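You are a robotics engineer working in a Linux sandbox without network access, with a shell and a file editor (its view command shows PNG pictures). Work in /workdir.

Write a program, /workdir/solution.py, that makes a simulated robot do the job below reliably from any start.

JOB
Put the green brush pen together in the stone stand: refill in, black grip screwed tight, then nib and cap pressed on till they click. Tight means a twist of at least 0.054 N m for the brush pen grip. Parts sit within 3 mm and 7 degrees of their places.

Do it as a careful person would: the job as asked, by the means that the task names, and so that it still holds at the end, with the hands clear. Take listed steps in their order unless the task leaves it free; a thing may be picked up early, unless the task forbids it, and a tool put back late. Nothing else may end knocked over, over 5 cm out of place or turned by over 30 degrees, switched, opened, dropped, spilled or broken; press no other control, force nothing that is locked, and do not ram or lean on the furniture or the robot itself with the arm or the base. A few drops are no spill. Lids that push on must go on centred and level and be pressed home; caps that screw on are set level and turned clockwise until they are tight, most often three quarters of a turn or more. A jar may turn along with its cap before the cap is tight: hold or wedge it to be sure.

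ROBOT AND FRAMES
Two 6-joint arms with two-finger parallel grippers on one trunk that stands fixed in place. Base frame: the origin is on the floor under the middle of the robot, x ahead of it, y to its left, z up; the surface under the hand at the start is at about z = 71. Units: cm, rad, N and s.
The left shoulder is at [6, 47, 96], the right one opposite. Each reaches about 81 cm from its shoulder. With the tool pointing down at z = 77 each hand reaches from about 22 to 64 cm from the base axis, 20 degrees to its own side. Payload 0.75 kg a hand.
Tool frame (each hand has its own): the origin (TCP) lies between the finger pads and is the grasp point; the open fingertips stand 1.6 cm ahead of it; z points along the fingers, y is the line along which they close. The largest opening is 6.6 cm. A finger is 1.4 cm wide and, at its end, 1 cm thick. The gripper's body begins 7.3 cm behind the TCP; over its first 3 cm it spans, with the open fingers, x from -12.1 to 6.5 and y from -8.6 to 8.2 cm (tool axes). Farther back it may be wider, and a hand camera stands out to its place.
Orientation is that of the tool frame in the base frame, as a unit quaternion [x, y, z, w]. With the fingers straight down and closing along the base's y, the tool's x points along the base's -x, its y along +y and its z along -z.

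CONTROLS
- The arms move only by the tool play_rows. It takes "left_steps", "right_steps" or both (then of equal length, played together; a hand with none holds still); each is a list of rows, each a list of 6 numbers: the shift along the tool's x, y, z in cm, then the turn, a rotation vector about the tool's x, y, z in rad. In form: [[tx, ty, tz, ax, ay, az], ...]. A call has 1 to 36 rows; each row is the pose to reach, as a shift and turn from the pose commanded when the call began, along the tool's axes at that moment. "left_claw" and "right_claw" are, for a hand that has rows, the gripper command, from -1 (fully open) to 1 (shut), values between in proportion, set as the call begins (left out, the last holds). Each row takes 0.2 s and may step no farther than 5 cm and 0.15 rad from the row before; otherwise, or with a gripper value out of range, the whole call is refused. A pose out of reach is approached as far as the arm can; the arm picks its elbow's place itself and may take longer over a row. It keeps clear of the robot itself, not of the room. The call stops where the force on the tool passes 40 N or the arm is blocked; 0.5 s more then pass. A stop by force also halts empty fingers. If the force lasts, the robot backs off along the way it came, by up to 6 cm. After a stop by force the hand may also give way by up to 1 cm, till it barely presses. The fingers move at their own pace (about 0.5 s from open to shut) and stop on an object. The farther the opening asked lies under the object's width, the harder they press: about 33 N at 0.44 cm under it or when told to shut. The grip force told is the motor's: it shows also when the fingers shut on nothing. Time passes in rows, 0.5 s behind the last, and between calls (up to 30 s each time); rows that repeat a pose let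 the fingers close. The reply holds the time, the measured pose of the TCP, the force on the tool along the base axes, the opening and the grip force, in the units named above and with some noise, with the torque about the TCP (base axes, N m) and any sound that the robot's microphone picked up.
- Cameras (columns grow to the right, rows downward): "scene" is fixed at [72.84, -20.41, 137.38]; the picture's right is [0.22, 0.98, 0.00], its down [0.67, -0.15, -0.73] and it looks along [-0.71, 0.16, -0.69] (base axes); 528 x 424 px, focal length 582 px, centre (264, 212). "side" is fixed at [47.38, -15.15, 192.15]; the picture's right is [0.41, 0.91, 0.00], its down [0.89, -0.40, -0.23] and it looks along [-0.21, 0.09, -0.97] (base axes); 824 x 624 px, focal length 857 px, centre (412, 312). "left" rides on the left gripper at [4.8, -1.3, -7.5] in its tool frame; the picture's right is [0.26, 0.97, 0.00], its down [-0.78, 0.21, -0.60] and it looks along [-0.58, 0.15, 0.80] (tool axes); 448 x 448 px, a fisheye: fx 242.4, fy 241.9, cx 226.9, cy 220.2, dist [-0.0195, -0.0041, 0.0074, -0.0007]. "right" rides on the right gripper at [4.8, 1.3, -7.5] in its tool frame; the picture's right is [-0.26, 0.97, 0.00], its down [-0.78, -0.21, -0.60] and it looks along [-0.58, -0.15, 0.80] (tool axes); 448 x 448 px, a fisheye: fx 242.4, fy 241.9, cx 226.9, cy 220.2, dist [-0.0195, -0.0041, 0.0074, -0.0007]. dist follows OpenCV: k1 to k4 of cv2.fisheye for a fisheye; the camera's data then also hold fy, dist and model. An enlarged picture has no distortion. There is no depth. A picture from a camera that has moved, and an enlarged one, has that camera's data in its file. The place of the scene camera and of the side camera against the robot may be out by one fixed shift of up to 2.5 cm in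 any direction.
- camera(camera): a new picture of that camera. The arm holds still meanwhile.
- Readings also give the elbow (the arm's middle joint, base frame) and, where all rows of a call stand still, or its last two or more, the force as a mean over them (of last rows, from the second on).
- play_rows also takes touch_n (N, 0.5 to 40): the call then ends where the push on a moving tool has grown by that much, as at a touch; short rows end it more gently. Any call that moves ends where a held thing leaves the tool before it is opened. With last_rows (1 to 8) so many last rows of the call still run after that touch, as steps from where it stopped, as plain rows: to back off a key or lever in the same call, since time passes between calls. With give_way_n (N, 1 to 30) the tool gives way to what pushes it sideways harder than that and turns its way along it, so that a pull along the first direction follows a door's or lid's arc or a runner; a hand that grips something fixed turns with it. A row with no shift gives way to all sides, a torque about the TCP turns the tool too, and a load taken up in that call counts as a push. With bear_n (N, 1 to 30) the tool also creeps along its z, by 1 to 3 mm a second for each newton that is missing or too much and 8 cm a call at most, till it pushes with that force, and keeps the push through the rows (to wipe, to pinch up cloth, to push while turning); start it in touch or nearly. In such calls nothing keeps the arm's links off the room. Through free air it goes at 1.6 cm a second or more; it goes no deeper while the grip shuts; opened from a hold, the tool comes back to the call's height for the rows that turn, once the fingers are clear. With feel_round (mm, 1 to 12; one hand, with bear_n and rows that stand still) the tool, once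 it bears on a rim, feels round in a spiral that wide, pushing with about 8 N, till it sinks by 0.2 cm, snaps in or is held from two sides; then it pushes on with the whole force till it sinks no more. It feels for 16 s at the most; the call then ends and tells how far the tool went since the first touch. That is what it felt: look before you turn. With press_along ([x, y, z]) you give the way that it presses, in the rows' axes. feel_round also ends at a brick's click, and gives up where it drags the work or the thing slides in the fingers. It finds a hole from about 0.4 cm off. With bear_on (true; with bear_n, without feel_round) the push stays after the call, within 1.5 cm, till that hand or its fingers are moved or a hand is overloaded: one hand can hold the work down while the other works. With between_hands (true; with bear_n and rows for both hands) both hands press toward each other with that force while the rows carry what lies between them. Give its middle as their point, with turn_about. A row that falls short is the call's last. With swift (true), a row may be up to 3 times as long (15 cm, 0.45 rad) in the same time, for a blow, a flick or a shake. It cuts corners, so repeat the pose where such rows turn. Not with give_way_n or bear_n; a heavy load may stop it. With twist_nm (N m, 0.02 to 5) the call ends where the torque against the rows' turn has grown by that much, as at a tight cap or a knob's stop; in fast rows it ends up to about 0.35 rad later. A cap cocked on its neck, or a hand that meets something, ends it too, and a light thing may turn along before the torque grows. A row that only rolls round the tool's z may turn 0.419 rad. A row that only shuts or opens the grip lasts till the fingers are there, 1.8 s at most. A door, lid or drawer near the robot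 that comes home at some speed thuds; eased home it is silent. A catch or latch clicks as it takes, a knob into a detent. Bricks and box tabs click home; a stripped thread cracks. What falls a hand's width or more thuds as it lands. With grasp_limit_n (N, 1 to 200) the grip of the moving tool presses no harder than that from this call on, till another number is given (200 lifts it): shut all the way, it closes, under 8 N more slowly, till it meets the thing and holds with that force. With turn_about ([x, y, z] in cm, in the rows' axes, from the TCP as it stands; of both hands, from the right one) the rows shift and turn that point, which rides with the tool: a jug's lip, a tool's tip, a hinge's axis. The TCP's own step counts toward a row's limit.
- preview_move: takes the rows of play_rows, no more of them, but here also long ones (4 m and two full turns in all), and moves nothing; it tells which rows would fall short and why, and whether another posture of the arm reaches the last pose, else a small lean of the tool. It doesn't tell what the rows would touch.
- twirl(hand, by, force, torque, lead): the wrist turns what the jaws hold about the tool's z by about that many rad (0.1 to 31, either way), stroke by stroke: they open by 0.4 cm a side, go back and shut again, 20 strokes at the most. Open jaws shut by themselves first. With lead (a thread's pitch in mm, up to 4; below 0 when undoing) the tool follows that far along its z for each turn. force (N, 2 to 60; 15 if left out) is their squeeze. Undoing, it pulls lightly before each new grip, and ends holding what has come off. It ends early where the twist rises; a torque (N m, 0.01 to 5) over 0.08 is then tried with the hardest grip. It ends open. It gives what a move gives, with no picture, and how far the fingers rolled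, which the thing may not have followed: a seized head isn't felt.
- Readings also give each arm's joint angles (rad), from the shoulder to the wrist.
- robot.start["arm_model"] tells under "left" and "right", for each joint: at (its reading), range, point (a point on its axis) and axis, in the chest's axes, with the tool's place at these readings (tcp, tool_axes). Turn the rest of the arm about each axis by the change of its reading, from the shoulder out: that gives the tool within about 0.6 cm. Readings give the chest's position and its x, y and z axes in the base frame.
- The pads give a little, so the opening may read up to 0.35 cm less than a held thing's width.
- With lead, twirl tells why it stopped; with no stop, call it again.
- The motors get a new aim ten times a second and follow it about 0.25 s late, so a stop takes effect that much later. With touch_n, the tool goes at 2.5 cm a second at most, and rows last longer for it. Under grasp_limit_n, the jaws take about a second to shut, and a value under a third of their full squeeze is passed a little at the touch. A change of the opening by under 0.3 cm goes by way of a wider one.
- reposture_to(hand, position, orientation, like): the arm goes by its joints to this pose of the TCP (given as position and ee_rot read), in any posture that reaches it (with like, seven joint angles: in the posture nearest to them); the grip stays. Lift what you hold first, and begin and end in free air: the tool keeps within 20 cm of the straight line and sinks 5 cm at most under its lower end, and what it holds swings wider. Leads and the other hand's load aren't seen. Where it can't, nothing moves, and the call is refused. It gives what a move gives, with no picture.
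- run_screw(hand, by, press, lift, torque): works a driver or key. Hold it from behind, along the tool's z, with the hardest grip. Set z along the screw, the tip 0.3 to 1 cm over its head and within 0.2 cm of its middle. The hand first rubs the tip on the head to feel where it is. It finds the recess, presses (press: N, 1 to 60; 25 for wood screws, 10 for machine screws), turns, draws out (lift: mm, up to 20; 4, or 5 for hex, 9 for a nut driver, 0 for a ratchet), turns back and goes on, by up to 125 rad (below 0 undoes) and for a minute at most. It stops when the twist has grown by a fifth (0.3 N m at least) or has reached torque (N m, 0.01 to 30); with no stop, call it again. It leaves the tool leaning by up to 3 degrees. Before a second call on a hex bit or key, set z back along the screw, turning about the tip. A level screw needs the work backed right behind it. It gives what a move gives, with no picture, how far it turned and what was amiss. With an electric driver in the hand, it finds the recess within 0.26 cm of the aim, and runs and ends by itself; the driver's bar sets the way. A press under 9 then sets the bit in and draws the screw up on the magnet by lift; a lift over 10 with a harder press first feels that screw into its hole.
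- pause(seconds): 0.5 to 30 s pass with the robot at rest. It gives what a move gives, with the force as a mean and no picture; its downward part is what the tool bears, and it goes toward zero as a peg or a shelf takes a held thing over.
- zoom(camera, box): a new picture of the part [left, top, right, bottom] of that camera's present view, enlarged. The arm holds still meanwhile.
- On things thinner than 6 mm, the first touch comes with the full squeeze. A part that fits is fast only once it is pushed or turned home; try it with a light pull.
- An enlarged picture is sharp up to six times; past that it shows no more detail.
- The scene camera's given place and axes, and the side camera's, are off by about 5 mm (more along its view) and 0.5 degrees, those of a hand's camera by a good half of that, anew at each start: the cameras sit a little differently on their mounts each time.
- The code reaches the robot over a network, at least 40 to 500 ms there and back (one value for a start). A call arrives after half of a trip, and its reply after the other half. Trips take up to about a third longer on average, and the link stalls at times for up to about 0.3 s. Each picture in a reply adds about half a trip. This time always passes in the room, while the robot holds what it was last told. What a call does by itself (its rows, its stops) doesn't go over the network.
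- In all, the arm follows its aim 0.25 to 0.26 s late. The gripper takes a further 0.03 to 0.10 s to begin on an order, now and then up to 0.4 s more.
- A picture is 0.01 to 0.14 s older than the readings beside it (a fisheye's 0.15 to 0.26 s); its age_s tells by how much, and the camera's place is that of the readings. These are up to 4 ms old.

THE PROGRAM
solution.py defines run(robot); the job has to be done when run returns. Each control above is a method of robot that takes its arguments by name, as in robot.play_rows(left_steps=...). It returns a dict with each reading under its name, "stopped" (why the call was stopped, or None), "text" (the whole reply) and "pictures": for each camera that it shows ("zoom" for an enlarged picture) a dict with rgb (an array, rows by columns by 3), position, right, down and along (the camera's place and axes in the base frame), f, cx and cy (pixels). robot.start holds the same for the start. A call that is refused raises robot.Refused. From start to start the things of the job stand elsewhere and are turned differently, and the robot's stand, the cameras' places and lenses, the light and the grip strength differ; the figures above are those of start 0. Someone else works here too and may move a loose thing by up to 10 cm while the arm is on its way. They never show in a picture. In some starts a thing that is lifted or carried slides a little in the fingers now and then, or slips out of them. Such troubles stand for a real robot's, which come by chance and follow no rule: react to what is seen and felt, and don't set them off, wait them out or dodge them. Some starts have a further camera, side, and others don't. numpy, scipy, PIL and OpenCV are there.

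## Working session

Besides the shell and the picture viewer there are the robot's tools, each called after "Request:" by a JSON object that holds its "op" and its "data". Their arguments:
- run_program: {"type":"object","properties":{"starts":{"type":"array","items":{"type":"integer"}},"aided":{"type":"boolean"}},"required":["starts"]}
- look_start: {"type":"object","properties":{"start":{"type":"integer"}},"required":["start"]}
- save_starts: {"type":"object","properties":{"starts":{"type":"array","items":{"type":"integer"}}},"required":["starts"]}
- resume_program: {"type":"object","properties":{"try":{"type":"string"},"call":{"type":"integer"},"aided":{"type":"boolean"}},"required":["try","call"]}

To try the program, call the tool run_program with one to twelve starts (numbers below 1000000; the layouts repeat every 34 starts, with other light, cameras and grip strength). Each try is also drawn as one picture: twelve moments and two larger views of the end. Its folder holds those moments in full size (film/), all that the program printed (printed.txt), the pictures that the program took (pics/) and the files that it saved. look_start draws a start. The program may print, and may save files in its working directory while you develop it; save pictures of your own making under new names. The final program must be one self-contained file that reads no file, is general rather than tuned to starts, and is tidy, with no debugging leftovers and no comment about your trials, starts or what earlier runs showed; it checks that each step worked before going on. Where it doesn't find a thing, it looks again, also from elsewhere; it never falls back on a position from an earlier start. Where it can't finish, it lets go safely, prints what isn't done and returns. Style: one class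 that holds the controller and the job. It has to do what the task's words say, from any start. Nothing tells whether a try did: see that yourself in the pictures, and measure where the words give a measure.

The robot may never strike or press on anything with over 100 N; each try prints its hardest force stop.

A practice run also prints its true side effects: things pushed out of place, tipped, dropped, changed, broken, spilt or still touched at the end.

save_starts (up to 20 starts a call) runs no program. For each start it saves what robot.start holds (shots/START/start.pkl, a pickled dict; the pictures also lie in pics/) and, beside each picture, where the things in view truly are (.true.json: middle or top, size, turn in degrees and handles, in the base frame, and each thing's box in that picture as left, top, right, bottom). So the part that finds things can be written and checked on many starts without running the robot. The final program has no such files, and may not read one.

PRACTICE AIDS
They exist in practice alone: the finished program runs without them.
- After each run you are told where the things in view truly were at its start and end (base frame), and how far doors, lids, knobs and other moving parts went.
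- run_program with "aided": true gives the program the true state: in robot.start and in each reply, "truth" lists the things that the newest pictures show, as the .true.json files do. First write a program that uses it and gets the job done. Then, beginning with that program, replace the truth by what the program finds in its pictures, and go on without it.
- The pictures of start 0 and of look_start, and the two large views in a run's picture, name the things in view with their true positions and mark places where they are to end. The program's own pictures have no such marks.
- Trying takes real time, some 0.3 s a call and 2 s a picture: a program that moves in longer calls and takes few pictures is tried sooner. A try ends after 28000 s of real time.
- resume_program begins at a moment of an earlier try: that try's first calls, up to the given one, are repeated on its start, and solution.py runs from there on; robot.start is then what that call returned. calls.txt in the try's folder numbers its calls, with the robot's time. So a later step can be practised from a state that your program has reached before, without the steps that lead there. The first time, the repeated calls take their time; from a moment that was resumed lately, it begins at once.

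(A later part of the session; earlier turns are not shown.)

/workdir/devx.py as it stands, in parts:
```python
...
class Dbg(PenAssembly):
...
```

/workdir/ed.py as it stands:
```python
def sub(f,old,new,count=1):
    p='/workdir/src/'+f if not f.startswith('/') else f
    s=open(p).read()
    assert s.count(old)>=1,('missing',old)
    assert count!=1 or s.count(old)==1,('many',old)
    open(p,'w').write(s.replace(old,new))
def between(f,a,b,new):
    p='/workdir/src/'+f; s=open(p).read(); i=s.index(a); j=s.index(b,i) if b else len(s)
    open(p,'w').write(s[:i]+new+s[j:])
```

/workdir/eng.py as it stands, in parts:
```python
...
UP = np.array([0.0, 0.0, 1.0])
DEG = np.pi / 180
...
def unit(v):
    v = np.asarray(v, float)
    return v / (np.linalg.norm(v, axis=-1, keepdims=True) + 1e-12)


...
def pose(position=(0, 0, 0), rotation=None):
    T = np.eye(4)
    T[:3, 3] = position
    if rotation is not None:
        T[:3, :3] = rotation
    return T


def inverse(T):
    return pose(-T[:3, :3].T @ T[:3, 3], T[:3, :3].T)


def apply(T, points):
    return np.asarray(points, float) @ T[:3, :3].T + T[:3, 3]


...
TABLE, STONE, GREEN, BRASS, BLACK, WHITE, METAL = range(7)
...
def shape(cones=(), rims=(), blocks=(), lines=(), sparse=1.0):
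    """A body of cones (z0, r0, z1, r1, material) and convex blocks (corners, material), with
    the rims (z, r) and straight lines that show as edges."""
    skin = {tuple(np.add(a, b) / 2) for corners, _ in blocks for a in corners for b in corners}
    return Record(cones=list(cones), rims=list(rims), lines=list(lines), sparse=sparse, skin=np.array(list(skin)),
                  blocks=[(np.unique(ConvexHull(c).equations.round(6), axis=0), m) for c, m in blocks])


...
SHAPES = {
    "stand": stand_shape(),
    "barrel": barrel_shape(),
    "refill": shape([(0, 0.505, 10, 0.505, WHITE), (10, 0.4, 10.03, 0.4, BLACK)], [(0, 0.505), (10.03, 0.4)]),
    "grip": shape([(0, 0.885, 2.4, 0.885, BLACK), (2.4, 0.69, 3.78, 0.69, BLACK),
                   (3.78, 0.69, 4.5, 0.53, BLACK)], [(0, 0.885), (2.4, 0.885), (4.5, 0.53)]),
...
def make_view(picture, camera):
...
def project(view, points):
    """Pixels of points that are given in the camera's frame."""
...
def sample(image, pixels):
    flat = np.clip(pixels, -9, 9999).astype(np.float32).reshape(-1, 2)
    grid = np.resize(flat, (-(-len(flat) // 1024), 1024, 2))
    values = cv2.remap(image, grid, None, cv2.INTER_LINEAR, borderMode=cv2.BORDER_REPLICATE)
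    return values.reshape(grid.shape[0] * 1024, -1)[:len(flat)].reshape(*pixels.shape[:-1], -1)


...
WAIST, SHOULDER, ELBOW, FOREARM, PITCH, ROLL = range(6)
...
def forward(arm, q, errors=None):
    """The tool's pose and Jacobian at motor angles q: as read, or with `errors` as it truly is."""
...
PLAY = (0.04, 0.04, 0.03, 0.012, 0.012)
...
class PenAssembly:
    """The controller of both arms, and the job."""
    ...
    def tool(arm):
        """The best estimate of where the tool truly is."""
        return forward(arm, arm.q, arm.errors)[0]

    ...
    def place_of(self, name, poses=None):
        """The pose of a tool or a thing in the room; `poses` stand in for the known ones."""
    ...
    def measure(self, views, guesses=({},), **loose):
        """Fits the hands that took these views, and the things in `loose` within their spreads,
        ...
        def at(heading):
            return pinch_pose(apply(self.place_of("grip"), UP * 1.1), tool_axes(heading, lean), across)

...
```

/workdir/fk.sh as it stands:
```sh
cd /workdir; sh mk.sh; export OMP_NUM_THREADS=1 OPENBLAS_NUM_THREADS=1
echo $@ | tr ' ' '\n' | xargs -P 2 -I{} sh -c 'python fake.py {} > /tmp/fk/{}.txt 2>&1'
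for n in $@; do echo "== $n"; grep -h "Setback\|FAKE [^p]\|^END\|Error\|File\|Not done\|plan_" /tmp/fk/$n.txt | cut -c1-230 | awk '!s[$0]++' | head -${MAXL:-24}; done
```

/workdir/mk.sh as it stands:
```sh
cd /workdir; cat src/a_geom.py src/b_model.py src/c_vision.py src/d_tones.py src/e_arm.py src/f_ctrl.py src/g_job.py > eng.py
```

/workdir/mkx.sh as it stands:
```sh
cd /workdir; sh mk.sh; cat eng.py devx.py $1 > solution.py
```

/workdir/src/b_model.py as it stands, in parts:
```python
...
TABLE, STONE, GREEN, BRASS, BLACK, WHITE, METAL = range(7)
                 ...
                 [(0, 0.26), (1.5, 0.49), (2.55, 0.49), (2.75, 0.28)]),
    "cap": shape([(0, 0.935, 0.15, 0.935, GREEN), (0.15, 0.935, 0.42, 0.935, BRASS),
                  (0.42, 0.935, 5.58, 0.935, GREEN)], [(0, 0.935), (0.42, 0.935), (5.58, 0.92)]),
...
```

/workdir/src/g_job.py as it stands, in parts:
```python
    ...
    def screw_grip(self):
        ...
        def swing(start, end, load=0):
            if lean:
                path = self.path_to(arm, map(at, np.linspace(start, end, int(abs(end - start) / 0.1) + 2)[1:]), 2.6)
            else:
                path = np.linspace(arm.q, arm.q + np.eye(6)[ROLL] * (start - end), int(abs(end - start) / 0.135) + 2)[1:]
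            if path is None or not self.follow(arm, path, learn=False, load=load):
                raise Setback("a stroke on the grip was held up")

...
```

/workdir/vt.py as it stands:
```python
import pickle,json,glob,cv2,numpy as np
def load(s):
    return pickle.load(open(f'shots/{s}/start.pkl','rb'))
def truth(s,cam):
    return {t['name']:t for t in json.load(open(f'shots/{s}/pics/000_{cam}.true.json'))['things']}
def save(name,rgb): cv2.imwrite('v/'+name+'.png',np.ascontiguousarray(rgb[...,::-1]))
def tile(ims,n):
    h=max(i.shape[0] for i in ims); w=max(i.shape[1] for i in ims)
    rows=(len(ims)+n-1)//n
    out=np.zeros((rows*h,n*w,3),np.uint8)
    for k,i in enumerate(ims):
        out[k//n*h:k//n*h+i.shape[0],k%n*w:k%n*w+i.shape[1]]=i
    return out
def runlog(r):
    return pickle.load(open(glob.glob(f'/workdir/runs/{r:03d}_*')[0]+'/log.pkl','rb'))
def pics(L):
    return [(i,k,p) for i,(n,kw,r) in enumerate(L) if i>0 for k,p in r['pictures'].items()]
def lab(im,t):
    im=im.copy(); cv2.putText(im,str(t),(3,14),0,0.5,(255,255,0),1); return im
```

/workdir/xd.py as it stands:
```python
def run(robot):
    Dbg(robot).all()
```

View /workdir/runs/015_start1/film.png

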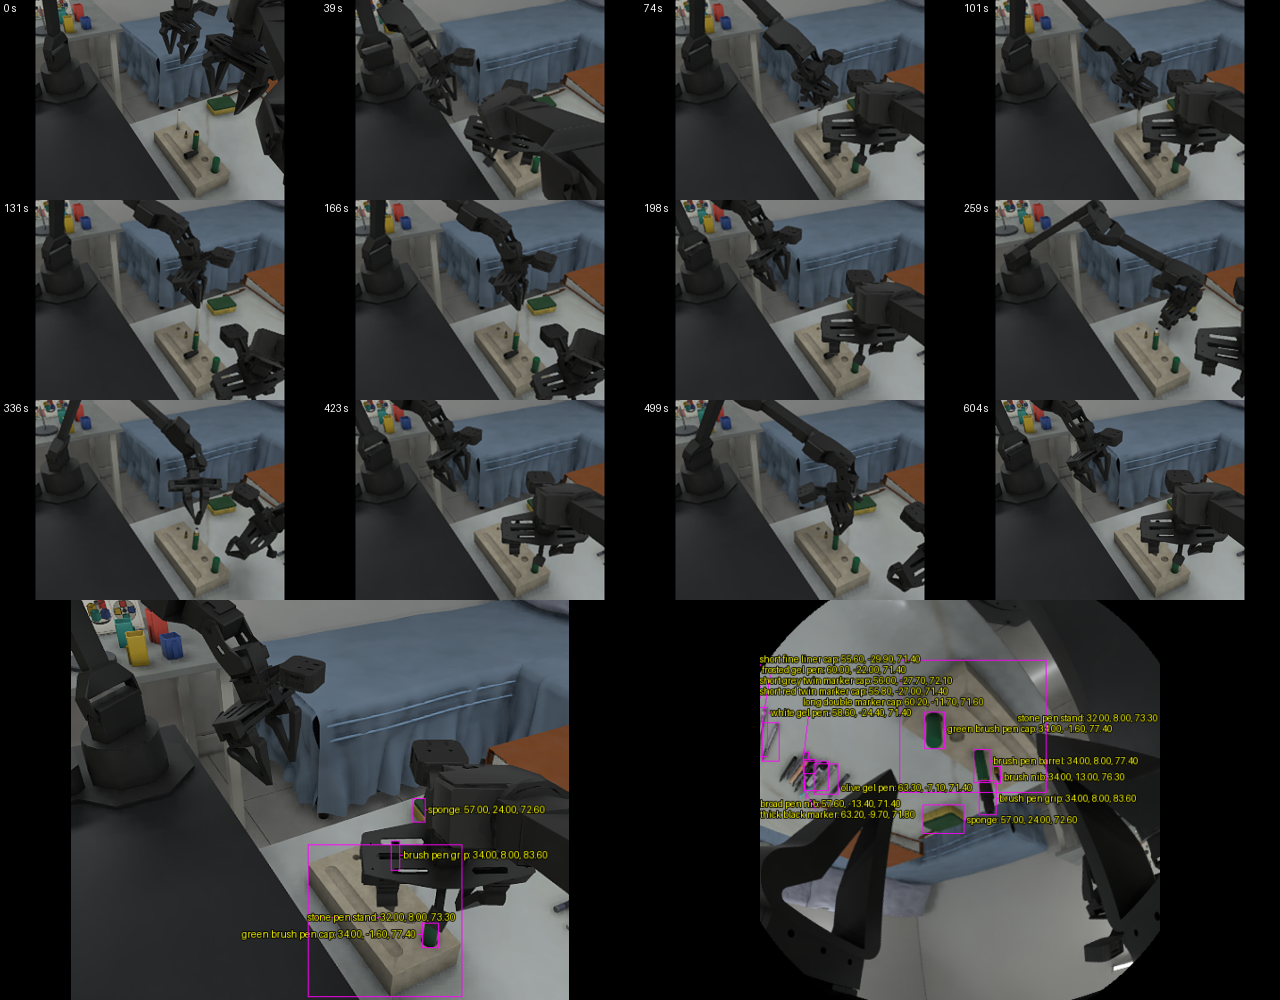

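```bash
cd /workdir; grep -v ' mv \|see ok\|corr\|^      [a-z]' runs/015_start1/printed.txt | grep -v inspect | cut -c1-150 | head -75
```

```text
4 >> find_stand .. -> True cpu 14.3 clock 2.3
12 >> prepare -> None cpu 22.5 clock 38.6
      TRUE [-2.8 -2.3  0.9] 100 EST [-2.92 -2.25  0.97]
      TRUE [-2.8 -2.3  0.9] 100 EST [-2.93 -2.27  0.96]
20 >> search grip .. [34.59  8.71 75.6 ] 20 -> False cpu 12.1 clock 48.1
      TRUE [-2.8 -2.3  0.9] 100 EST None
20 >> survey refill -> None cpu 15.4 clock 48.1
20 >> plan_pick refill -> ('left', array([-0.15, -0.04,  9.78])) cpu 5.1 clock 48.1
      TRUE [0.  9.6 2.6] 0 EST [-0.02  9.6   2.62]
      TRUE [0.  9.6 2.6] 0 EST [-0.04  9.58  2.63]
26 >> pick refill -> left cpu 8.5 clock 82.7
36 >> lift left refill -> None cpu 0.4 clock 105.2
38 >> watch_pose right [34.59  8.71 81.96] .. -> [ 30.43 -12.89  81.96] cpu 1.7 clock 114.2
      TRUE [-0.1  0.1 13.1] 0 EST [-0.1   0.19 13.2 ]
      TRUE [ 0.   0.1 11.7] 1 EST [-0.03  0.11 11.67]
47 >> line_up left refill 9.66 -> None cpu 4.0 clock 130.7
52 >> insert left refill -> False cpu 0.1 clock 140.8
      TRUE [ 0.   0.2 12.4] 1 EST [ 0.02  0.23 12.51]
      TRUE [ 0.1  0.  11.7] 1 EST [ 0.06  0.02 11.7 ]
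62 >> line_up left refill 9.66 -> None cpu 3.6 clock 156.9
70 >> insert left refill -> True cpu 0.3 clock 177.5
72 >> let_go left refill barrel -> None cpu 0.0 clock 181.2
      TRUE [0.  0.  2.5] 0 EST [-0.02 -0.    2.57]
74 >> seat_gap refill .. -> 0.047 cpu 2.1 clock 181.2
74 >> mount refill -> None cpu 39.1 clock 181.2
      TRUE [-2.8 -2.3  0.9] 100 EST [-2.96 -2.35  0.86]
      TRUE [-2.8 -2.3  0.9] 100 EST [-2.95 -2.31  0.95]
82 >> search grip .. [34.59  8.71 75.6 ] 20 -> False cpu 11.6 clock 191.4
      TRUE [-2.8 -2.3  0.9] 100 EST None
      TRUE [-2.8 -2.3  0.9] 100 EST [-2.91 -2.4   0.98]
      TRUE [-2.8 -2.3  0.9] 100 EST [-2.76 -2.33  0.94]
90 >> search grip .. [40.57 -5.3  75.6 ] 16 -> True cpu 8.9 clock 212.1
      TRUE [-2.8 -2.3  0.9] 100 EST [-2.76 -2.33  0.94]
90 >> survey grip -> None cpu 24.7 clock 212.1
90 >> plan_pick grip -> ('left', array([ 1.47, -0.06,  1.05])) cpu 3.0 clock 212.1
      TRUE [-2.8 -2.3  0.9] 100 EST [-2.74 -2.32  0.87]
      TRUE [-2.8 -2.3  0.9] 100 EST [-2.73 -2.32  0.87]
97 >> pick grip -> left cpu 6.5 clock 241.6
101 >> lift left grip -> None cpu 0.1 clock 250.2
111 >> let_go left grip stand -> None cpu 0.0 clock 276.3
111 >> lay_down left grip -> None cpu 1.9 clock 276.3
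115 >> survey grip -> None cpu 2.6 clock 287.8
115 >> plan_pick grip -> ('left', array([-1.32, -0.18,  1.85])) cpu 4.2 clock 287.8
      TRUE [ 9.3  8.1 -3.7] 100 EST [ 9.39  7.96 -3.57]
      TRUE [ 9.3  8.1 -3.7] 100 EST [ 9.39  7.96 -3.55]
124 >> pick grip -> left cpu 6.9 clock 312.9
128 >> lift left grip -> None cpu 0.1 clock 321.2
129 >> watch_pose right [34.57  8.73 83.13] .. -> [38.4  -2.64 86.13] cpu 0.1 clock 330.2
      TRUE [ 0.  -0.2 11.8] 13 EST [-0.03 -0.18 11.86]
      TRUE [ 0.   0.  10.2] 0 EST [ 0.04  0.04 10.31]
136 >> line_up left grip 10.83 -> None cpu 3.6 clock 341.1
144 >> insert left grip -> True cpu 0.2 clock 361.0
146 >> let_go left grip barrel -> None cpu 0.0 clock 364.7
      TRUE [0. 0. 8.] 0 EST [-0.03  0.05  8.06]
148 >> seat_gap grip .. -> 0.392 cpu 2.1 clock 364.7
148 >> mount grip -> None cpu 51.0 clock 364.7
152 >> survey -> None cpu 2.0 clock 380.4
152 >> plan_strokes -> ('left', 0.0, 1.68, -3.556) cpu 0.6 clock 380.4
154 >> watch_pose right [34.62  8.74 82.02] .. -> [ 36.01 -13.21  88.02] cpu 2.4 clock 389.4
      TRUE [0. 0. 8.] 0 EST [-0.   -0.    8.07]
161 >> seat_gap grip .. -> 0.409 cpu 1.0 clock 407.2
Setback in screwing the grip tight: the left hand can't reach where it has to go
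166 >> survey -> None cpu 3.0 clock 422.8
166 >> plan_strokes -> ('left', 0.0, 1.676, -3.56) cpu 0.9 clock 422.8
168 >> watch_pose right [34.57  8.71 82.01] .. -> [ 35.98 -13.24  88.01] cpu 3.6 clock 433.2
      TRUE [0. 0. 8.] 0 EST [-0.01  0.01  8.07]
175 >> seat_gap grip .. -> 0.41 cpu 1.3 clock 452.1
Setback in screwing the grip tight: the left hand can't reach where it has to go
180 >> survey -> None cpu 3.1 clock 468.1
180 >> plan_strokes -> ('left', 0.0, 1.676, -3.56) cpu 1.2 clock 468.1
182 >> watch_pose right [34.57  8.72 82.01] .. -> [ 35.98 -13.23  88.01] cpu 3.1 clock 478.7
      TRUE [0. 0. 8.] 0 EST [-0.01  0.01  8.07]
189 >> seat_gap grip .. -> 0.41 cpu 1.4 clock 497.3
Setback in screwing the grip tight: the left hand can't reach where it has to go
194 >> survey -> None cpu 2.9 clock 513.4
```

```bash
cd /workdir; P=runs/015_start1/printed.txt; awk '$1>=16 && $1<=20 || ($1>=44 && $1<=52) || ($1>=60 && $1<=70)' $P | grep -v '^      ' | cut -c1-170; cat > t2.py <<'E'
from fake import *
import glob
def rdir(r,n): return f'/workdir/runs/{r:03d}_start{n}'
def state(p):
    d=Dbg.__new__(Dbg); d.__dict__.update(pickle.load(open(p,'rb'))); return d
def log(r,n): return pickle.load(open(rdir(r,n)+'/log.pkl','rb'))
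def views(L,calls): return [make_view(list(L[i][2]['pictures'].values())[0],L[i][1]['camera']) for i in calls]
def plain(d):
    p=PenAssembly.__new__(PenAssembly); p.__dict__.update(d.__dict__); return p
E
cat > t3.py <<'E'
from t2 import *
d=state(rdir(15,1)+'/st/218.pkl'); a=d.arms['left']; print(a.q,a.limits.T,d.tool(a),a.errors[:6]/DEG)
E
python t3.py
```

```text
16 see ok l.sta=104/111 l.bar=51/52 l.ref=31/42 l.gri=7/26 l.nib=29/32 l.cap=21/22 0.2s
16 see ok r.sta=128/134 r.bar=59/62 r.ref=28/34 r.gri=6/27 r.nib=21/30 r.cap=30/32 0.2s
18 see ok l.sta=230/236 l.bar=117/135 l.cap=62/75 l.gri=48/100 r.sta=312/322 r.bar=142/150 r.ref=19/26 r.nib=50/63 r.cap=33/50 r.gri=28/96 0.6s
18 see ok l.sta=230/236 l.bar=117/134 l.cap=62/76 l.gri=47/100 r.sta=312/322 r.bar=142/150 r.ref=19/26 r.nib=50/63 r.cap=33/50 r.gri=30/96 1.2s
18 >> inspect grip .. (0.2, 0.2, 0.1, 0.05, 0.05) -> False cpu 2.4 clock 48.1
20 see ok l.sta=229/236 l.bar=115/134 l.cap=61/75 l.gri=50/100 r.sta=310/320 r.bar=141/150 r.ref=21/25 r.nib=51/63 r.cap=32/50 r.gri=33/93 0.7s
20 see ok l.sta=230/236 l.bar=117/134 l.cap=61/75 l.gri=52/100 r.sta=311/320 r.bar=141/150 r.ref=22/25 r.nib=51/63 r.cap=31/50 r.gri=30/94 1.2s
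20 >> inspect grip .. (0.2, 0.2, 0.1, 0.05, 0.05) -> False cpu 2.6 clock 48.1
20 >> search grip .. [34.59  8.71 75.6 ] 20 -> False cpu 12.1 clock 48.1
20 >> survey refill -> None cpu 15.4 clock 48.1
20 >> plan_pick refill -> ('left', array([-0.15, -0.04,  9.78])) cpu 5.1 clock 48.1
44 l mv 2 by [-0.05 -0.15  0.19] miss [-0.02  0.   -0.08] dq [ 1  0  3 -1 -4  0] F [3.1, -3.5, -0.7] w 0.89 tw -0.01
46 see ok l.sta=158/161 l.bar=37/55 l.ref=49/88 l.nib=32/36 l.cap=32/37 r.sta=29/35 r.bar=69/93 r.ref=87/114 r.nib=11/12 0.5s
46 see ok l.sta=158/161 l.bar=37/55 l.ref=50/86 l.nib=33/36 l.cap=32/37 r.sta=28/35 r.bar=69/93 r.ref=89/114 r.nib=11/12 0.9s
46 >> inspect refill .. (0.25, 0.05, 0.6, 0.025, 0.2) -> True cpu 2.0 clock 126.3
47 l mv 1 by [ 0.01 -0.02  0.2 ] miss [-0.05  0.02 -0.05] dq [ 1 -2  5 -1 -5  2] F [3.0, -2.9, -0.9] w 0.89 tw -0.01
47 >> line_up left refill 9.66 -> None cpu 4.0 clock 130.7
48 l mv 2 by [ 0.04 -0.03 -0.25] miss [ 0.03  0.02 -0.13] dq [ 0  2  1 -3 -2  1] F [4.7, -7.9, 0.6] w 0.89 tw 0.01
49 l mv 2 by [-0.01 -0.05 -0.25] miss [-0.01 -0.1   0.14] dq [ 1 -2 -1  0 -2  3] F [3.8, -4.7, 2.8] w 0.89 tw -0.06
50 l mv 2 by [ 0.    0.07 -0.25] miss [ 0.02 -0.02  0.25] dq [ 0 -5  0 -2  0 -4] F [4.0, -3.9, 2.6] w 0.89 tw -0.04
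51 l mv 2 by [-0.04  0.01 -0.25] miss [ 0.02 -0.04  0.24] dq [ 0 -5  0  0 -2  3] F [-1.3, 2.1, 1.7] w 0.89 tw 0.05
52 l mv 1 by [0. 0. 0.] miss [0.04 0.04 0.03] dq [ 0  0 -2 -3  3  1] F [2.1, -1.7, 0.8] w 0.89 tw 0.05
52 >> insert left refill -> False cpu 0.1 clock 140.8
60 l mv 1 by [-0.02  0.07  0.18] miss [ 0.04  0.08 -0.01] dq [  2  -1   1 -12   1   7] F [0.7, -2.0, -1.5] w 0.89 tw -0.03
61 l mv 1 by [-0.06 -0.09  0.01] miss [-0.05 -0.06  0.02] dq [ 0  0  0  6  0 -6] F [-1.6, 1.2, -3.1] w 0.89 tw 0.03
62 l mv 1 by [ 0.05  0.06 -0.01] miss [-0.01 -0.02  0.01] dq [0 0 0 1 0 0] F [2.7, -3.2, -1.4] w 0.89 tw -0.01
62 >> line_up left refill 9.66 -> None cpu 3.6 clock 156.9
63 l mv 2 by [ 0.03 -0.01 -0.25] miss [ 0.11 -0.03  0.24] dq [ 1 -5  0 -6 -5  4] F [2.8, -2.9, 0.2] w 0.89 tw 0.01
64 l mv 3 by [-0.11  0.03 -0.24] miss [-0.07  0.16 -0.19] dq [-1  2  2 -1  5 -4] F [5.5, -5.0, 2.2] w 0.89 tw 0.02
65 l mv 3 by [ 0.1  -0.18 -0.25] miss [-0.02  0.09 -0.05] dq [ 0  0  1 -4  3  4] F [-1.0, 1.2, -2.5] w 0.89 tw -0.04
66 l mv 2 by [ 0.03 -0.11 -0.25] miss [ 0.03 -0.11  0.16] dq [ 0 -3  1  2 -6 -2] F [3.1, -5.2, -1.2] w 0.89 tw -0.05
67 l mv 3 by [-0.04  0.1  -0.24] miss [0.05 0.06 0.03] dq [ 0 -1  0 -5  1  0] F [-2.6, 5.2, -3.9] w 0.89 tw 0.05
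68 l mv 4 by [-0.02 -0.09 -0.5 ] miss [0.02 0.01 0.09] dq [ 0 -2 -1 -1  1 -1] F [-2.4, 3.9, -3.0] w 0.89 tw -0.04
69 l mv 2 by [-0.   -0.02 -0.26] miss [ 0.   -0.04  0.06] dq [ 0 -1  0  0 -2  1] F [1.3, -2.9, -0.6] w 0.89 tw 0.01
70 l mv 16 by [-0.14  0.13 -6.24] miss [0.01 0.01 0.08] dq [ 1 -1 -2 -4  4  1] F [2.0, -1.4, -1.1] w 0.89 tw 0.03
70 >> insert left refill -> True cpu 0.3 clock 177.5
[ 0.94  0.59  1.45  0.02  1.13 -2.63] [[-3.05 -1.82  0.03 -3.05 -1.83 -3.05]
 [ 3.05  1.22  3.11  3.05  2.2   3.05]] [[ 0.91 -0.41 -0.01 34.56]
 [-0.41 -0.91  0.02  8.62]
 [-0.01 -0.01 -1.   84.02]
 [ 0.    0.    0.    1.  ]] [ 0.59 -0.01 -0.06 -1.58 -1.15  0.83]
```

```bash
cd /workdir; cat > ov.py <<'E'
import sys,glob,cv2,numpy as np
from vt import *
ims=[]
for spec in sys.argv[1:]:
    r,n,ks=spec.split(':')
    for k in ks.split(','):
        im=cv2.imread(f'runs/{int(r):03d}_start{n}/ov/{int(k):03d}.jpg')[...,::-1]
        for j in range(0,im.shape[1],448): ims.append(lab(np.ascontiguousarray(im[:448,j:j+448]),f'{n}:{k}'))
save('t',tile(ims[:16],4 if len(ims)>4 else 2))
E
python ov.py 15:1:18,20 15:11:266 15:22:279
```

```text
(no output)
```

View /workdir/v/t.png

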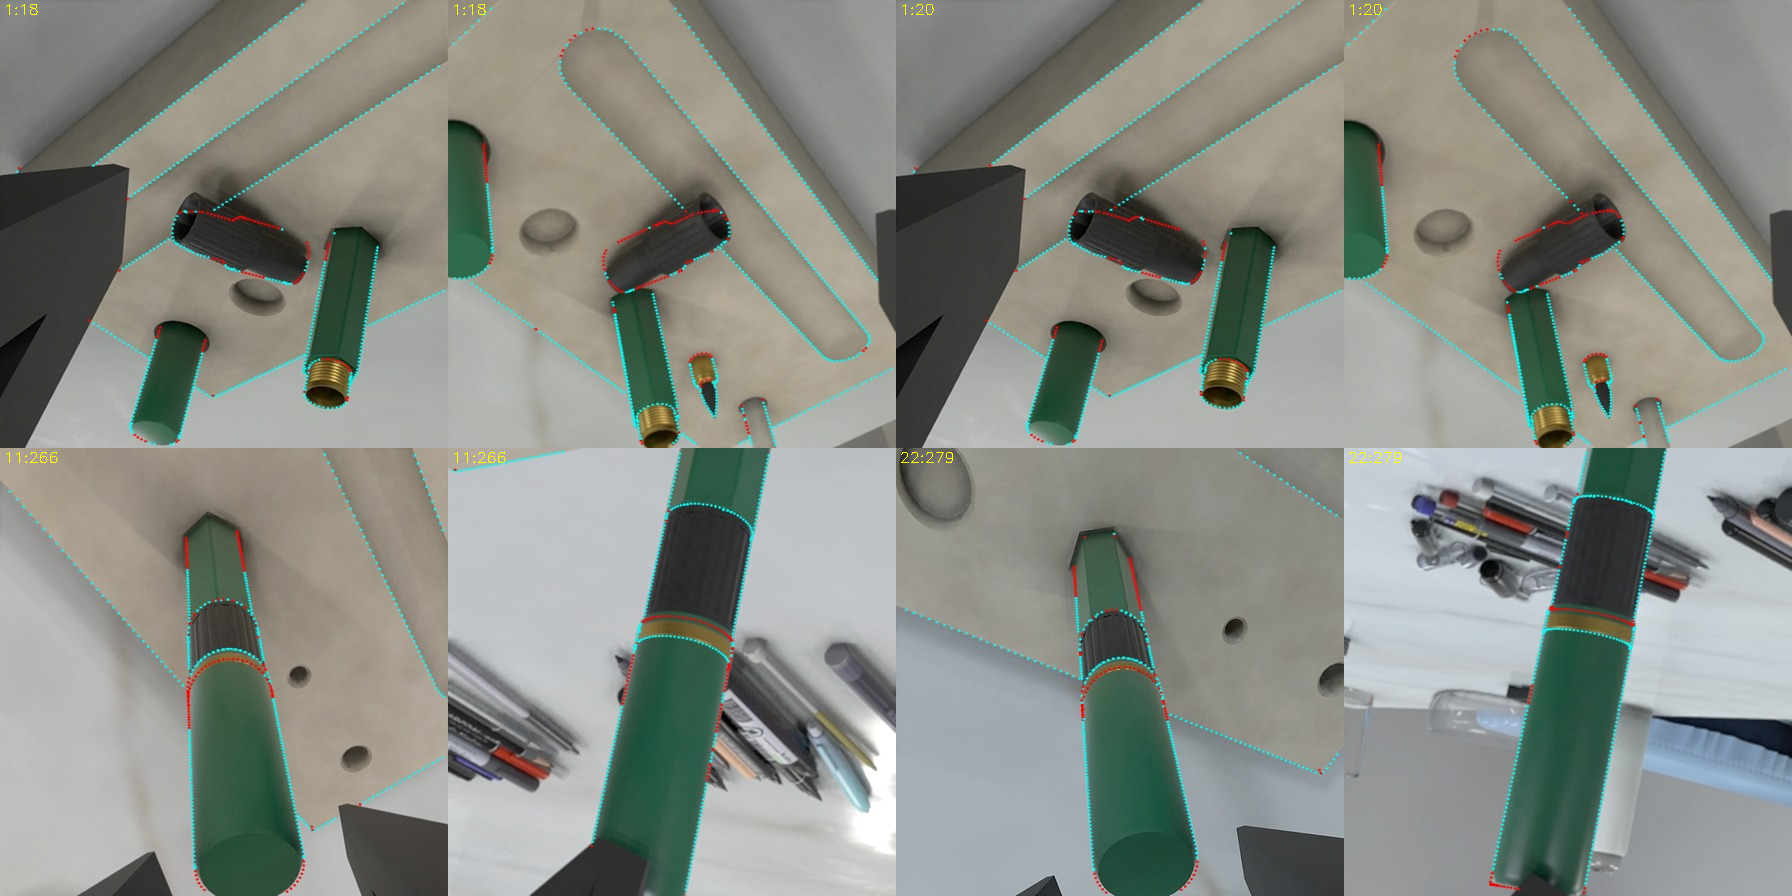

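```bash
cd /workdir; cat > t3.py <<'E'
from t2 import *
for n,c in ((11,266),(22,279)):
    L=log(15,n); d=plain(state(rdir(15,n)+f'/st/{c}.pkl')); V=views(L,[c-1,c]); del d.things['cap'],d.things['nib']
    SHAPES['grip']=shape([(0,.885,2.2,.885,BLACK)],[(0,.885)])
    d.things['cap']=Record(on='barrel',at=pose(UP*10.62)); keep=SHAPES['cap']; SHAPES['cap']=shape([(0,.935,5.4,.935,GREEN)])
    for _ in range(2): r=d.measure(V,barrel=PLAY)
    SHAPES['cap']=keep
    print(r.tally,d.things['barrel'].at[:3,3])
    for v in V:
        eye=d.eye(v); B=d.place_of('barrel'); e=(inverse(B)@eye)[:3,3]; u=unit(e*[1,1,0])
        zs=np.arange(8,16.6,.01); P=np.outer(np.where(zs<10.62,.885,.935),u)+np.outer(zs,UP)
        t=sample(v.image,project(v,apply(inverse(eye)@B,P))); g=np.linalg.norm(t[6:]-t[:-6],axis=1)
        pk=[i for i in range(4,len(g)-4) if g[i]==g[i-4:i+5].max() and g[i]>.06]
        print(v.camera,e,[(round(zs[i+3],2),(t[i+6]-t[i]).round(2).tolist()) for i in pk])
E
python t3.py
```

```text
{('right', 'stand'): array([117, 120]), ('right', 'barrel'): array([36, 68]), ('right', 'grip'): array([50, 54]), ('right', 'cap'): array([ 88, 108]), ('left', 'stand'): array([30, 31]), ('left', 'barrel'): array([39, 40]), ('left', 'grip'): array([91, 92]), ('left', 'cap'): array([ 82, 123])} [ 0.   -0.02 -2.8 ]
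right [-3.62 -6.03 22.92] [(np.float64(8.14), [-0.17000000178813934, -0.009999999776482582, 0.009999999776482582]), (np.float64(8.25), [0.03999999910593033, -0.10999999940395355, 0.07000000029802322]), (np.float64(10.56), [0.2800000011920929, 0.03999999910593033, -0.029999999329447746]), (np.float64(10.66), [0.2800000011920929, 0.03999999910593033, -0.029999999329447746]), (np.float64(10.85), [0.07000000029802322, -0.019999999552965164, 0.20000000298023224]), (np.float64(11.17), [-0.05000000074505806, 0.009999999776482582, -0.23999999463558197]), (np.float64(16.38), [-0.07000000029802322, 0.029999999329447746, -0.019999999552965164])]
left [-20.89  16.18  22.27] [(np.float64(8.22), [-0.25, -0.25, 0.20999999344348907]), (np.float64(8.38), [-0.15000000596046448, 0.009999999776482582, -0.0]), (np.float64(8.45), [0.14000000059604645, -0.019999999552965164, -0.009999999776482582]), (np.float64(10.58), [0.3799999952316284, 0.18000000715255737, -0.10000000149011612]), (np.float64(10.8), [0.1599999964237213, -0.11999999731779099, 0.5099999904632568]), (np.float64(11.12), [-0.20000000298023224, 0.12999999523162842, -0.5199999809265137]), (np.float64(15.25), [-0.14000000059604645, 0.019999999552965164, -0.029999999329447746]), (np.float64(15.39), [-0.07999999821186066, 0.029999999329447746, -0.05000000074505806]), (np.float64(15.48), [0.05999999865889549, -0.2800000011920929, 0.25])]
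{('right', 'stand'): array([80, 82]), ('right', 'barrel'): array([21, 59]), ('right', 'grip'): array([47, 50]), ('right', 'cap'): array([ 85, 102]), ('left', 'barrel'): array([37, 40]), ('left', 'grip'): array([82, 84]), ('left', 'cap'): array([122, 126])} [ 0.02 -0.02 -2.8 ]
right [-5.87 -3.79 23.38] [(np.float64(8.24), [-0.20000000298023224, -0.05999999865889549, 0.03999999910593033]), (np.float64(8.45), [-0.30000001192092896, -0.009999999776482582, -0.0]), (np.float64(8.53), [0.25, -0.009999999776482582, -0.0]), (np.float64(10.59), [0.30000001192092896, 0.05999999865889549, -0.03999999910593033]), (np.float64(10.64), [-0.23999999463558197, -0.05000000074505806, 0.029999999329447746]), (np.float64(10.7), [0.3199999928474426, 0.05999999865889549, -0.029999999329447746]), (np.float64(10.9), [0.03999999910593033, -0.019999999552965164, 0.2199999988079071]), (np.float64(11.17), [0.25999999046325684, -0.019999999552965164, -0.23999999463558197]), (np.float64(11.25), [-0.27000001072883606, 0.05000000074505806, -0.2199999988079071]), (np.float64(16.44), [-0.23999999463558197, 0.029999999329447746, -0.019999999552965164])]
left [-19.65  22.81  16.2 ] [(np.float64(8.22), [-0.3400000035762787, -0.23000000417232513, 0.18000000715255737]), (np.float64(10.62), [0.25, 0.15000000596046448, -0.10999999940395355]), (np.float64(10.81), [0.1899999976158142, -0.10999999940395355, 0.47999998927116394]), (np.float64(11.15), [-0.3199999928474426, 0.14000000059604645, -0.5]), (np.float64(15.8), [-0.23000000417232513, 0.05000000074505806, -0.05000000074505806]), (np.float64(16.04), [0.3700000047683716, -0.2800000011920929, 0.18000000715255737])]
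```

```bash
cd /workdir; python - <<'E'
from ed import *
between('b_model.py','    "cap": shape(','}\nFINGERS','''    "cap": shape([(0, 0.935, 0.2, 0.935, GREEN), (0.2, 0.94, 0.52, 0.94, BRASS), (0.52, 0.935, 5.58, 0.935, GREEN)],
                 [(0, 0.935), (0.2, 0.94), (0.52, 0.94), (5.58, 0.9)]),
''')
sub('g_job.py','''                path = np.linspace(arm.q, arm.q + np.eye(6)[ROLL] * (start - end), int(abs(end - start) / 0.135) + 2)[1:]
''','''                roll = np.eye(6)[ROLL] * (end - start) * np.sign(forward(arm, arm.q)[1][5, ROLL])
                path = np.linspace(arm.q, arm.q + roll, int(abs(end - start) / 0.135) + 2)[1:]
''')
E
for n in 11 22; do echo == $n; grep '>> \(insert\|seat_gap\|plan_\|pick\|mount\|screw\|line_up\)\|Setb\|!!\|BAD' runs/015_start$n/printed.txt | cut -c1-110 | sed 's/cpu [0-9.]*//; s/array//' | paste - - ; done
```

```text
== 11
16 >> plan_pick refill -> ('left', ([-0.4 , -0.07,  9.73]))  clock 50.3	22 >> pick refill -> left  clock 75.5
47 >> line_up left refill 9.66 -> None  clock 137.7	56 >> insert left refill -> True  clock 162.0
60 >> seat_gap refill .. -> 0.03  clock 166.1	60 >> mount refill -> None  clock 166.1
64 >> plan_pick grip -> ('right', ([-0.01,  0.1 ,  2.68]))  clock 179.2	72 >> pick grip -> right  clock 204.5
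88 >> line_up right grip 10.83 -> None  clock 241.2	100 >> insert right grip -> True  clock 271.9
104 >> seat_gap grip .. -> 0.402  clock 276.1	104 >> mount grip -> None  clock 276.1
109 >> plan_strokes -> ('right', 0.0, 3.552, -1.684)  clock 292.7	118 >> seat_gap grip .. -> 0.411  clock 326.4
129 >> seat_gap grip .. -> 0.035  clock 360.7	139 >> seat_gap grip .. -> 0.034  clock 393.5
149 >> seat_gap grip .. -> 0.042  clock 426.6	157 >> seat_gap grip .. -> 0.039  clock 453.0
169 >> seat_gap grip .. -> 0.007  clock 480.2	169 >> screw_grip -> None  clock 480.2
173 >> plan_pick nib -> ('left', ([0.02, 0.15, 3.58]))  clock 493.3	179 >> pick nib -> left  clock 514.0
198 >> line_up left nib 13.22 -> None  clock 563.4	206 !! play_rows None ['heard: snap']
206 >> insert left nib -> True  clock 582.8	210 >> seat_gap nib .. -> 0.019  clock 587.0
210 >> mount nib -> None  clock 587.0	214 >> plan_pick cap -> ('right', ([ 0.04, -0.15,  3.68]))  clock 600.3
225 >> pick cap -> right  clock 632.9	243 >> line_up right cap 16.22 -> None  clock 679.6
253 >> line_up right cap 13.22 -> None  clock 699.4	261 !! play_rows None ['heard: snap']
262 >> insert right cap -> True  clock 721.8	266 >> seat_gap cap .. -> 0.093  clock 725.7
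266 >> mount cap -> None  clock 725.7	
== 22
20 >> plan_pick refill -> ('right', ([-0.2 , -0.36,  9.73]))  clock 67.8	28 >> pick refill -> right  clock 95.9
61 >> line_up right refill 9.66 -> None  clock 164.1	69 >> insert right refill -> True  clock 183.7
73 >> seat_gap refill .. -> 0.047  clock 187.4	73 >> mount refill -> None  clock 187.4
77 >> plan_pick grip -> ('right', ([-0.01,  0.1 ,  2.68]))  clock 198.4	84 >> pick grip -> right  clock 221.2
99 >> line_up right grip 10.83 -> None  clock 251.8	108 >> insert right grip -> True  clock 272.1
112 >> seat_gap grip .. -> 0.403  clock 275.7	112 >> mount grip -> None  clock 275.7
117 >> plan_strokes -> ('right', 0.0, 3.313, -1.923)  clock 289.6	126 >> seat_gap grip .. -> 0.417  clock 320.1
136 >> seat_gap grip .. -> 0.319  clock 349.6	146 >> seat_gap grip .. -> 0.213  clock 379.8
155 >> seat_gap grip .. -> 0.089  clock 408.6	164 >> seat_gap grip .. -> 0.085  clock 437.7
171 >> seat_gap grip .. -> 0.091  clock 453.2	182 >> seat_gap grip .. -> 0.081  clock 475.5
182 >> screw_grip -> None  clock 475.5	186 >> plan_pick nib -> ('right', ([-0.62,  0.19,  3.43]))  clock 486.2
193 >> pick nib -> right  clock 513.5	217 >> line_up right nib 13.22 -> None  clock 567.7
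222 !! play_rows None ['heard: snap']	222 >> insert right nib -> True  clock 577.9
226 >> seat_gap nib .. -> 0.022  clock 581.7	226 >> mount nib -> None  clock 581.7
230 >> plan_pick cap -> ('right', ([ 0.  , -0.15,  3.68]))  clock 595.7	238 >> pick cap -> right  clock 620.1
254 >> line_up right cap 16.22 -> None  clock 657.0	263 >> line_up right cap 13.22 -> None  clock 672.2
274 !! play_rows None ['heard: snap']	275 >> insert right cap -> True  clock 698.1
279 >> seat_gap cap .. -> 0.117  clock 701.8	279 >> mount cap -> None  clock 701.8
```

```bash
cd /workdir; for n in 11 22; do echo == $n; awk '/plan_strokes/{p=1} /screw_grip/{p=0} p' runs/015_start$n/printed.txt | grep ' r mv \|seat_gap\|TRUE' | awk '/ mv /{printf "%s:%s w%s tw%s | ",$1,$4,$(NF-2),$NF; next} /seat_gap/{print "GAP",$7}'; done; python - <<'E'
from t2 import *
for n in (11,22):
    L=log(15,n); out=[]
    for i,(c,kw,r) in enumerate(L):
        for t in r.get('truth',[]):
            if t['name']=='brush pen grip' and 100<i<190: out.append((i,t['yaw'],t['centre'][2]))
    print(out)
E
python ov.py 15:11:118,129,139,169 15:22:126,155,171,182
```

```text
== 11
111:15 w3.6 tw-0.07 | 115:6 w3.6 tw0.04 | 117:20 w3.6 tw-0.06 | GAP 0.411
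120:2 w3.6 tw0.02 | 121:2 w3.6 tw0.02 | 124:39 w1.71 tw-0.03 | 125:1 w1.71 tw-0.01 | 128:39 w3.61 tw-0.04 | GAP 0.035
130:1 w3.61 tw0.05 | 131:1 w3.61 tw-0.02 | 134:39 w1.71 tw0.03 | 135:1 w1.71 tw0.01 | 138:39 w3.63 tw-0.08 | GAP 0.034
140:1 w3.63 tw-0.01 | 141:1 w3.63 tw0.02 | 144:39 w1.71 tw0.02 | 145:1 w1.71 tw0.04 | 148:39 w3.58 tw-0.03 | GAP 0.042
150:1 w3.58 tw-0.02 | 151:1 w3.58 tw-0.04 | 153:27 w1.76 tw0.14 | 154:1 w1.76 tw0.01 | 156:27 w3.61 tw-0.03 | GAP 0.039
158:1 w3.61 tw0.01 | 159:1 w3.61 tw-0.01 | 161:3 w1.71 tw0.15 | 162:3 w1.7 tw0.01 | 163:3 w1.73 tw0.11 | 164:3 w1.69 tw0.25 | 165:3 w1.62 tw0.10 | 166:1 w1.62 tw0.05 | 168:4 w3.59 tw0.02 | GAP 0.007
== 22
119:14 w3.59 tw-0.03 | 123:6 w3.59 tw0.00 | 125:20 w3.59 tw-0.04 | GAP 0.417
128:2 w3.59 tw0.03 | 131:39 w1.7 tw0.07 | 132:1 w1.7 tw0.00 | 135:39 w3.61 tw-0.03 | GAP 0.319
137:1 w3.61 tw-0.00 | 138:1 w3.61 tw-0.03 | 141:39 w1.72 tw0.04 | 142:1 w1.72 tw0.03 | 145:39 w3.61 tw0.01 | GAP 0.213
147:1 w3.61 tw-0.03 | 150:39 w1.72 tw0.04 | 151:1 w1.72 tw0.01 | 154:39 w3.6 tw-0.00 | GAP 0.089
156:2 w3.6 tw-0.04 | 159:39 w1.72 tw0.12 | 160:1 w1.72 tw0.03 | 163:39 w3.62 tw-0.07 | GAP 0.085
165:2 w3.62 tw-0.02 | 167:8 w1.71 tw0.12 | 168:1 w1.71 tw0.03 | 170:8 w3.65 tw-0.01 | GAP 0.091
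172:2 w3.65 tw-0.02 | 174:3 w1.72 tw0.14 | 175:3 w1.72 tw0.11 | 176:3 w1.74 tw0.15 | 177:3 w1.69 tw0.13 | 178:3 w1.74 tw0.11 | 179:1 w1.74 tw0.05 | 181:4 w3.61 tw-0.07 | GAP 0.081
[(101, -130.0, 83.6), (102, -130.0, 83.6), (103, -130.0, 83.6), (104, -130.0, 83.6), (105, -130.0, 83.6), (106, -130.0, 83.6), (107, -130.0, 83.6), (108, -130.0, 83.6), (109, -130.0, 83.6), (110, -130.0, 83.6), (111, -130.0, 83.6), (112, -130.0, 83.6), (113, -130.0, 83.6), (114, -130.0, 83.6), (115, -130.0, 83.6), (116, -130.0, 83.6), (117, -130.0, 83.6), (118, -130.0, 83.6), (119, -130.0, 83.6), (120, -130.0, 83.6), (121, -130.0, 83.6), (122, -130.0, 83.6), (123, -47.0, 83.5), (124, -70.0, 83.5), (125, -70.0, 83.5), (126, -69.0, 83.5), (127, -69.0, 83.5), (128, -69.0, 83.5), (129, -69.0, 83.5), (130, -69.0, 83.5), (131, -69.0, 83.5), (132, -69.0, 83.5), (133, 15.0, 83.4), (134, -9.0, 83.4), (135, -9.0, 83.4), (136, -9.0, 83.4), (137, -9.0, 83.4), (138, -9.0, 83.4), (139, -9.0, 83.4), (140, -9.0, 83.4), (141, -9.0, 83.4), (142, -9.0, 83.4), (143, 76.0, 83.3), (144, 52.0, 83.3), (145, 52.0, 83.3), (146, 52.0, 83.3), (147, 52.0, 83.3), (148, 52.0, 83.3), (149, 52.0, 83.3), (150, 52.0, 83.3), (151, 52.0, 83.3), (152, 52.0, 83.3), (153, -134.0, 83.3), (154, -134.0, 83.3), (155, -133.0, 83.3), (156, -133.0, 83.3), (157, -133.0, 83.3), (158, -133.0, 83.3), (159, -133.0, 83.3), (160, -132.0, 83.3), (161, -134.0, 83.3), (162, -134.0, 83.3), (163, -134.0, 83.3), (164, -134.0, 83.3), (165, -131.0, 83.3), (166, -130.0, 83.3), (167, -130.0, 83.2), (168, -130.0, 83.2), (169, -130.0, 83.2), (170, -130.0, 83.2), (171, -130.0, 83.2), (172, -130.0, 83.2), (173, -130.0, 83.2), (174, -130.0, 83.2), (175, -130.0, 83.2), (176, -130.0, 83.2), (177, -130.0, 83.2), (178, -130.0, 83.2), (179, -130.0, 83.2), (180, -130.0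, 83.2), (181, -130.0, 83.2), (182, -130.0, 83.2), (183, -130.0, 83.2), (184, -130.0, 83.2), (185, -130.0, 83.2), (186, -130.0, 83.2), (187, -130.0, 83.2), (188, -130.0, 83.2), (189, -130.0, 83.2)]
[(101, -145.0, 85.0), (102, -145.0, 84.5), (103, -145.0, 84.1), (104, -145.0, 83.6), (105, -145.0, 83.6), (106, -145.0, 83.6), (107, -145.0, 83.6), (108, -145.0, 83.7), (109, -145.0, 83.6), (110, -145.0, 83.6), (111, -145.0, 83.6), (112, -145.0, 83.6), (113, -145.0, 83.6), (114, -145.0, 83.6), (115, -145.0, 83.6), (116, -145.0, 83.6), (117, -145.0, 83.6), (118, -145.0, 83.6), (119, -145.0, 83.6), (120, -145.0, 83.6), (121, -145.0, 83.6), (122, -145.0, 83.6), (123, -145.0, 83.6), (124, -145.0, 83.6), (125, -145.0, 83.6), (126, -145.0, 83.6), (127, -145.0, 83.6), (128, -145.0, 83.6), (129, -145.0, 83.6), (130, -53.0, 83.5), (131, -84.0, 83.5), (132, -84.0, 83.5), (133, -84.0, 83.5), (134, -84.0, 83.5), (135, -84.0, 83.5), (136, -84.0, 83.5), (137, -84.0, 83.5), (138, -84.0, 83.5), (139, -83.0, 83.5), (140, 0.0, 83.4), (141, -23.0, 83.4), (142, -23.0, 83.4), (143, -22.0, 83.4), (144, -22.0, 83.4), (145, -22.0, 83.4), (146, -22.0, 83.4), (147, -22.0, 83.4), (148, -22.0, 83.4), (149, 61.0, 83.3), (150, 38.0, 83.3), (151, 38.0, 83.4), (152, 39.0, 83.3), (153, 39.0, 83.3), (154, 39.0, 83.3), (155, 39.0, 83.3), (156, 39.0, 83.3), (157, 39.0, 83.3), (158, -149.0, 83.3), (159, -149.0, 83.3), (160, -149.0, 83.3), (161, -149.0, 83.3), (162, -149.0, 83.3), (163, -149.0, 83.3), (164, -149.0, 83.3), (165, -149.0, 83.3), (166, -148.0, 83.3), (167, -149.0, 83.3), (168, -149.0, 83.3), (169, -148.0, 83.3), (170, -148.0, 83.3), (171, -148.0, 83.3), (172, -148.0, 83.3), (173, -148.0, 83.3), (174, -150.0, 83.3), (175, -149.0, 83.3), (176, -149.0, 83.3), (177, -149.0, 83.3), (178, -149.0, 83.3), (179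, -149.0, 83.3), (180, -149.0, 83.3), (181, -149.0, 83.3), (182, -149.0, 83.3), (183, -149.0, 83.3), (184, -149.0, 83.3), (185, -149.0, 83.3), (186, -149.0, 83.3), (187, -149.0, 83.3), (188, -149.0, 83.3), (189, -149.0, 83.3)]
```

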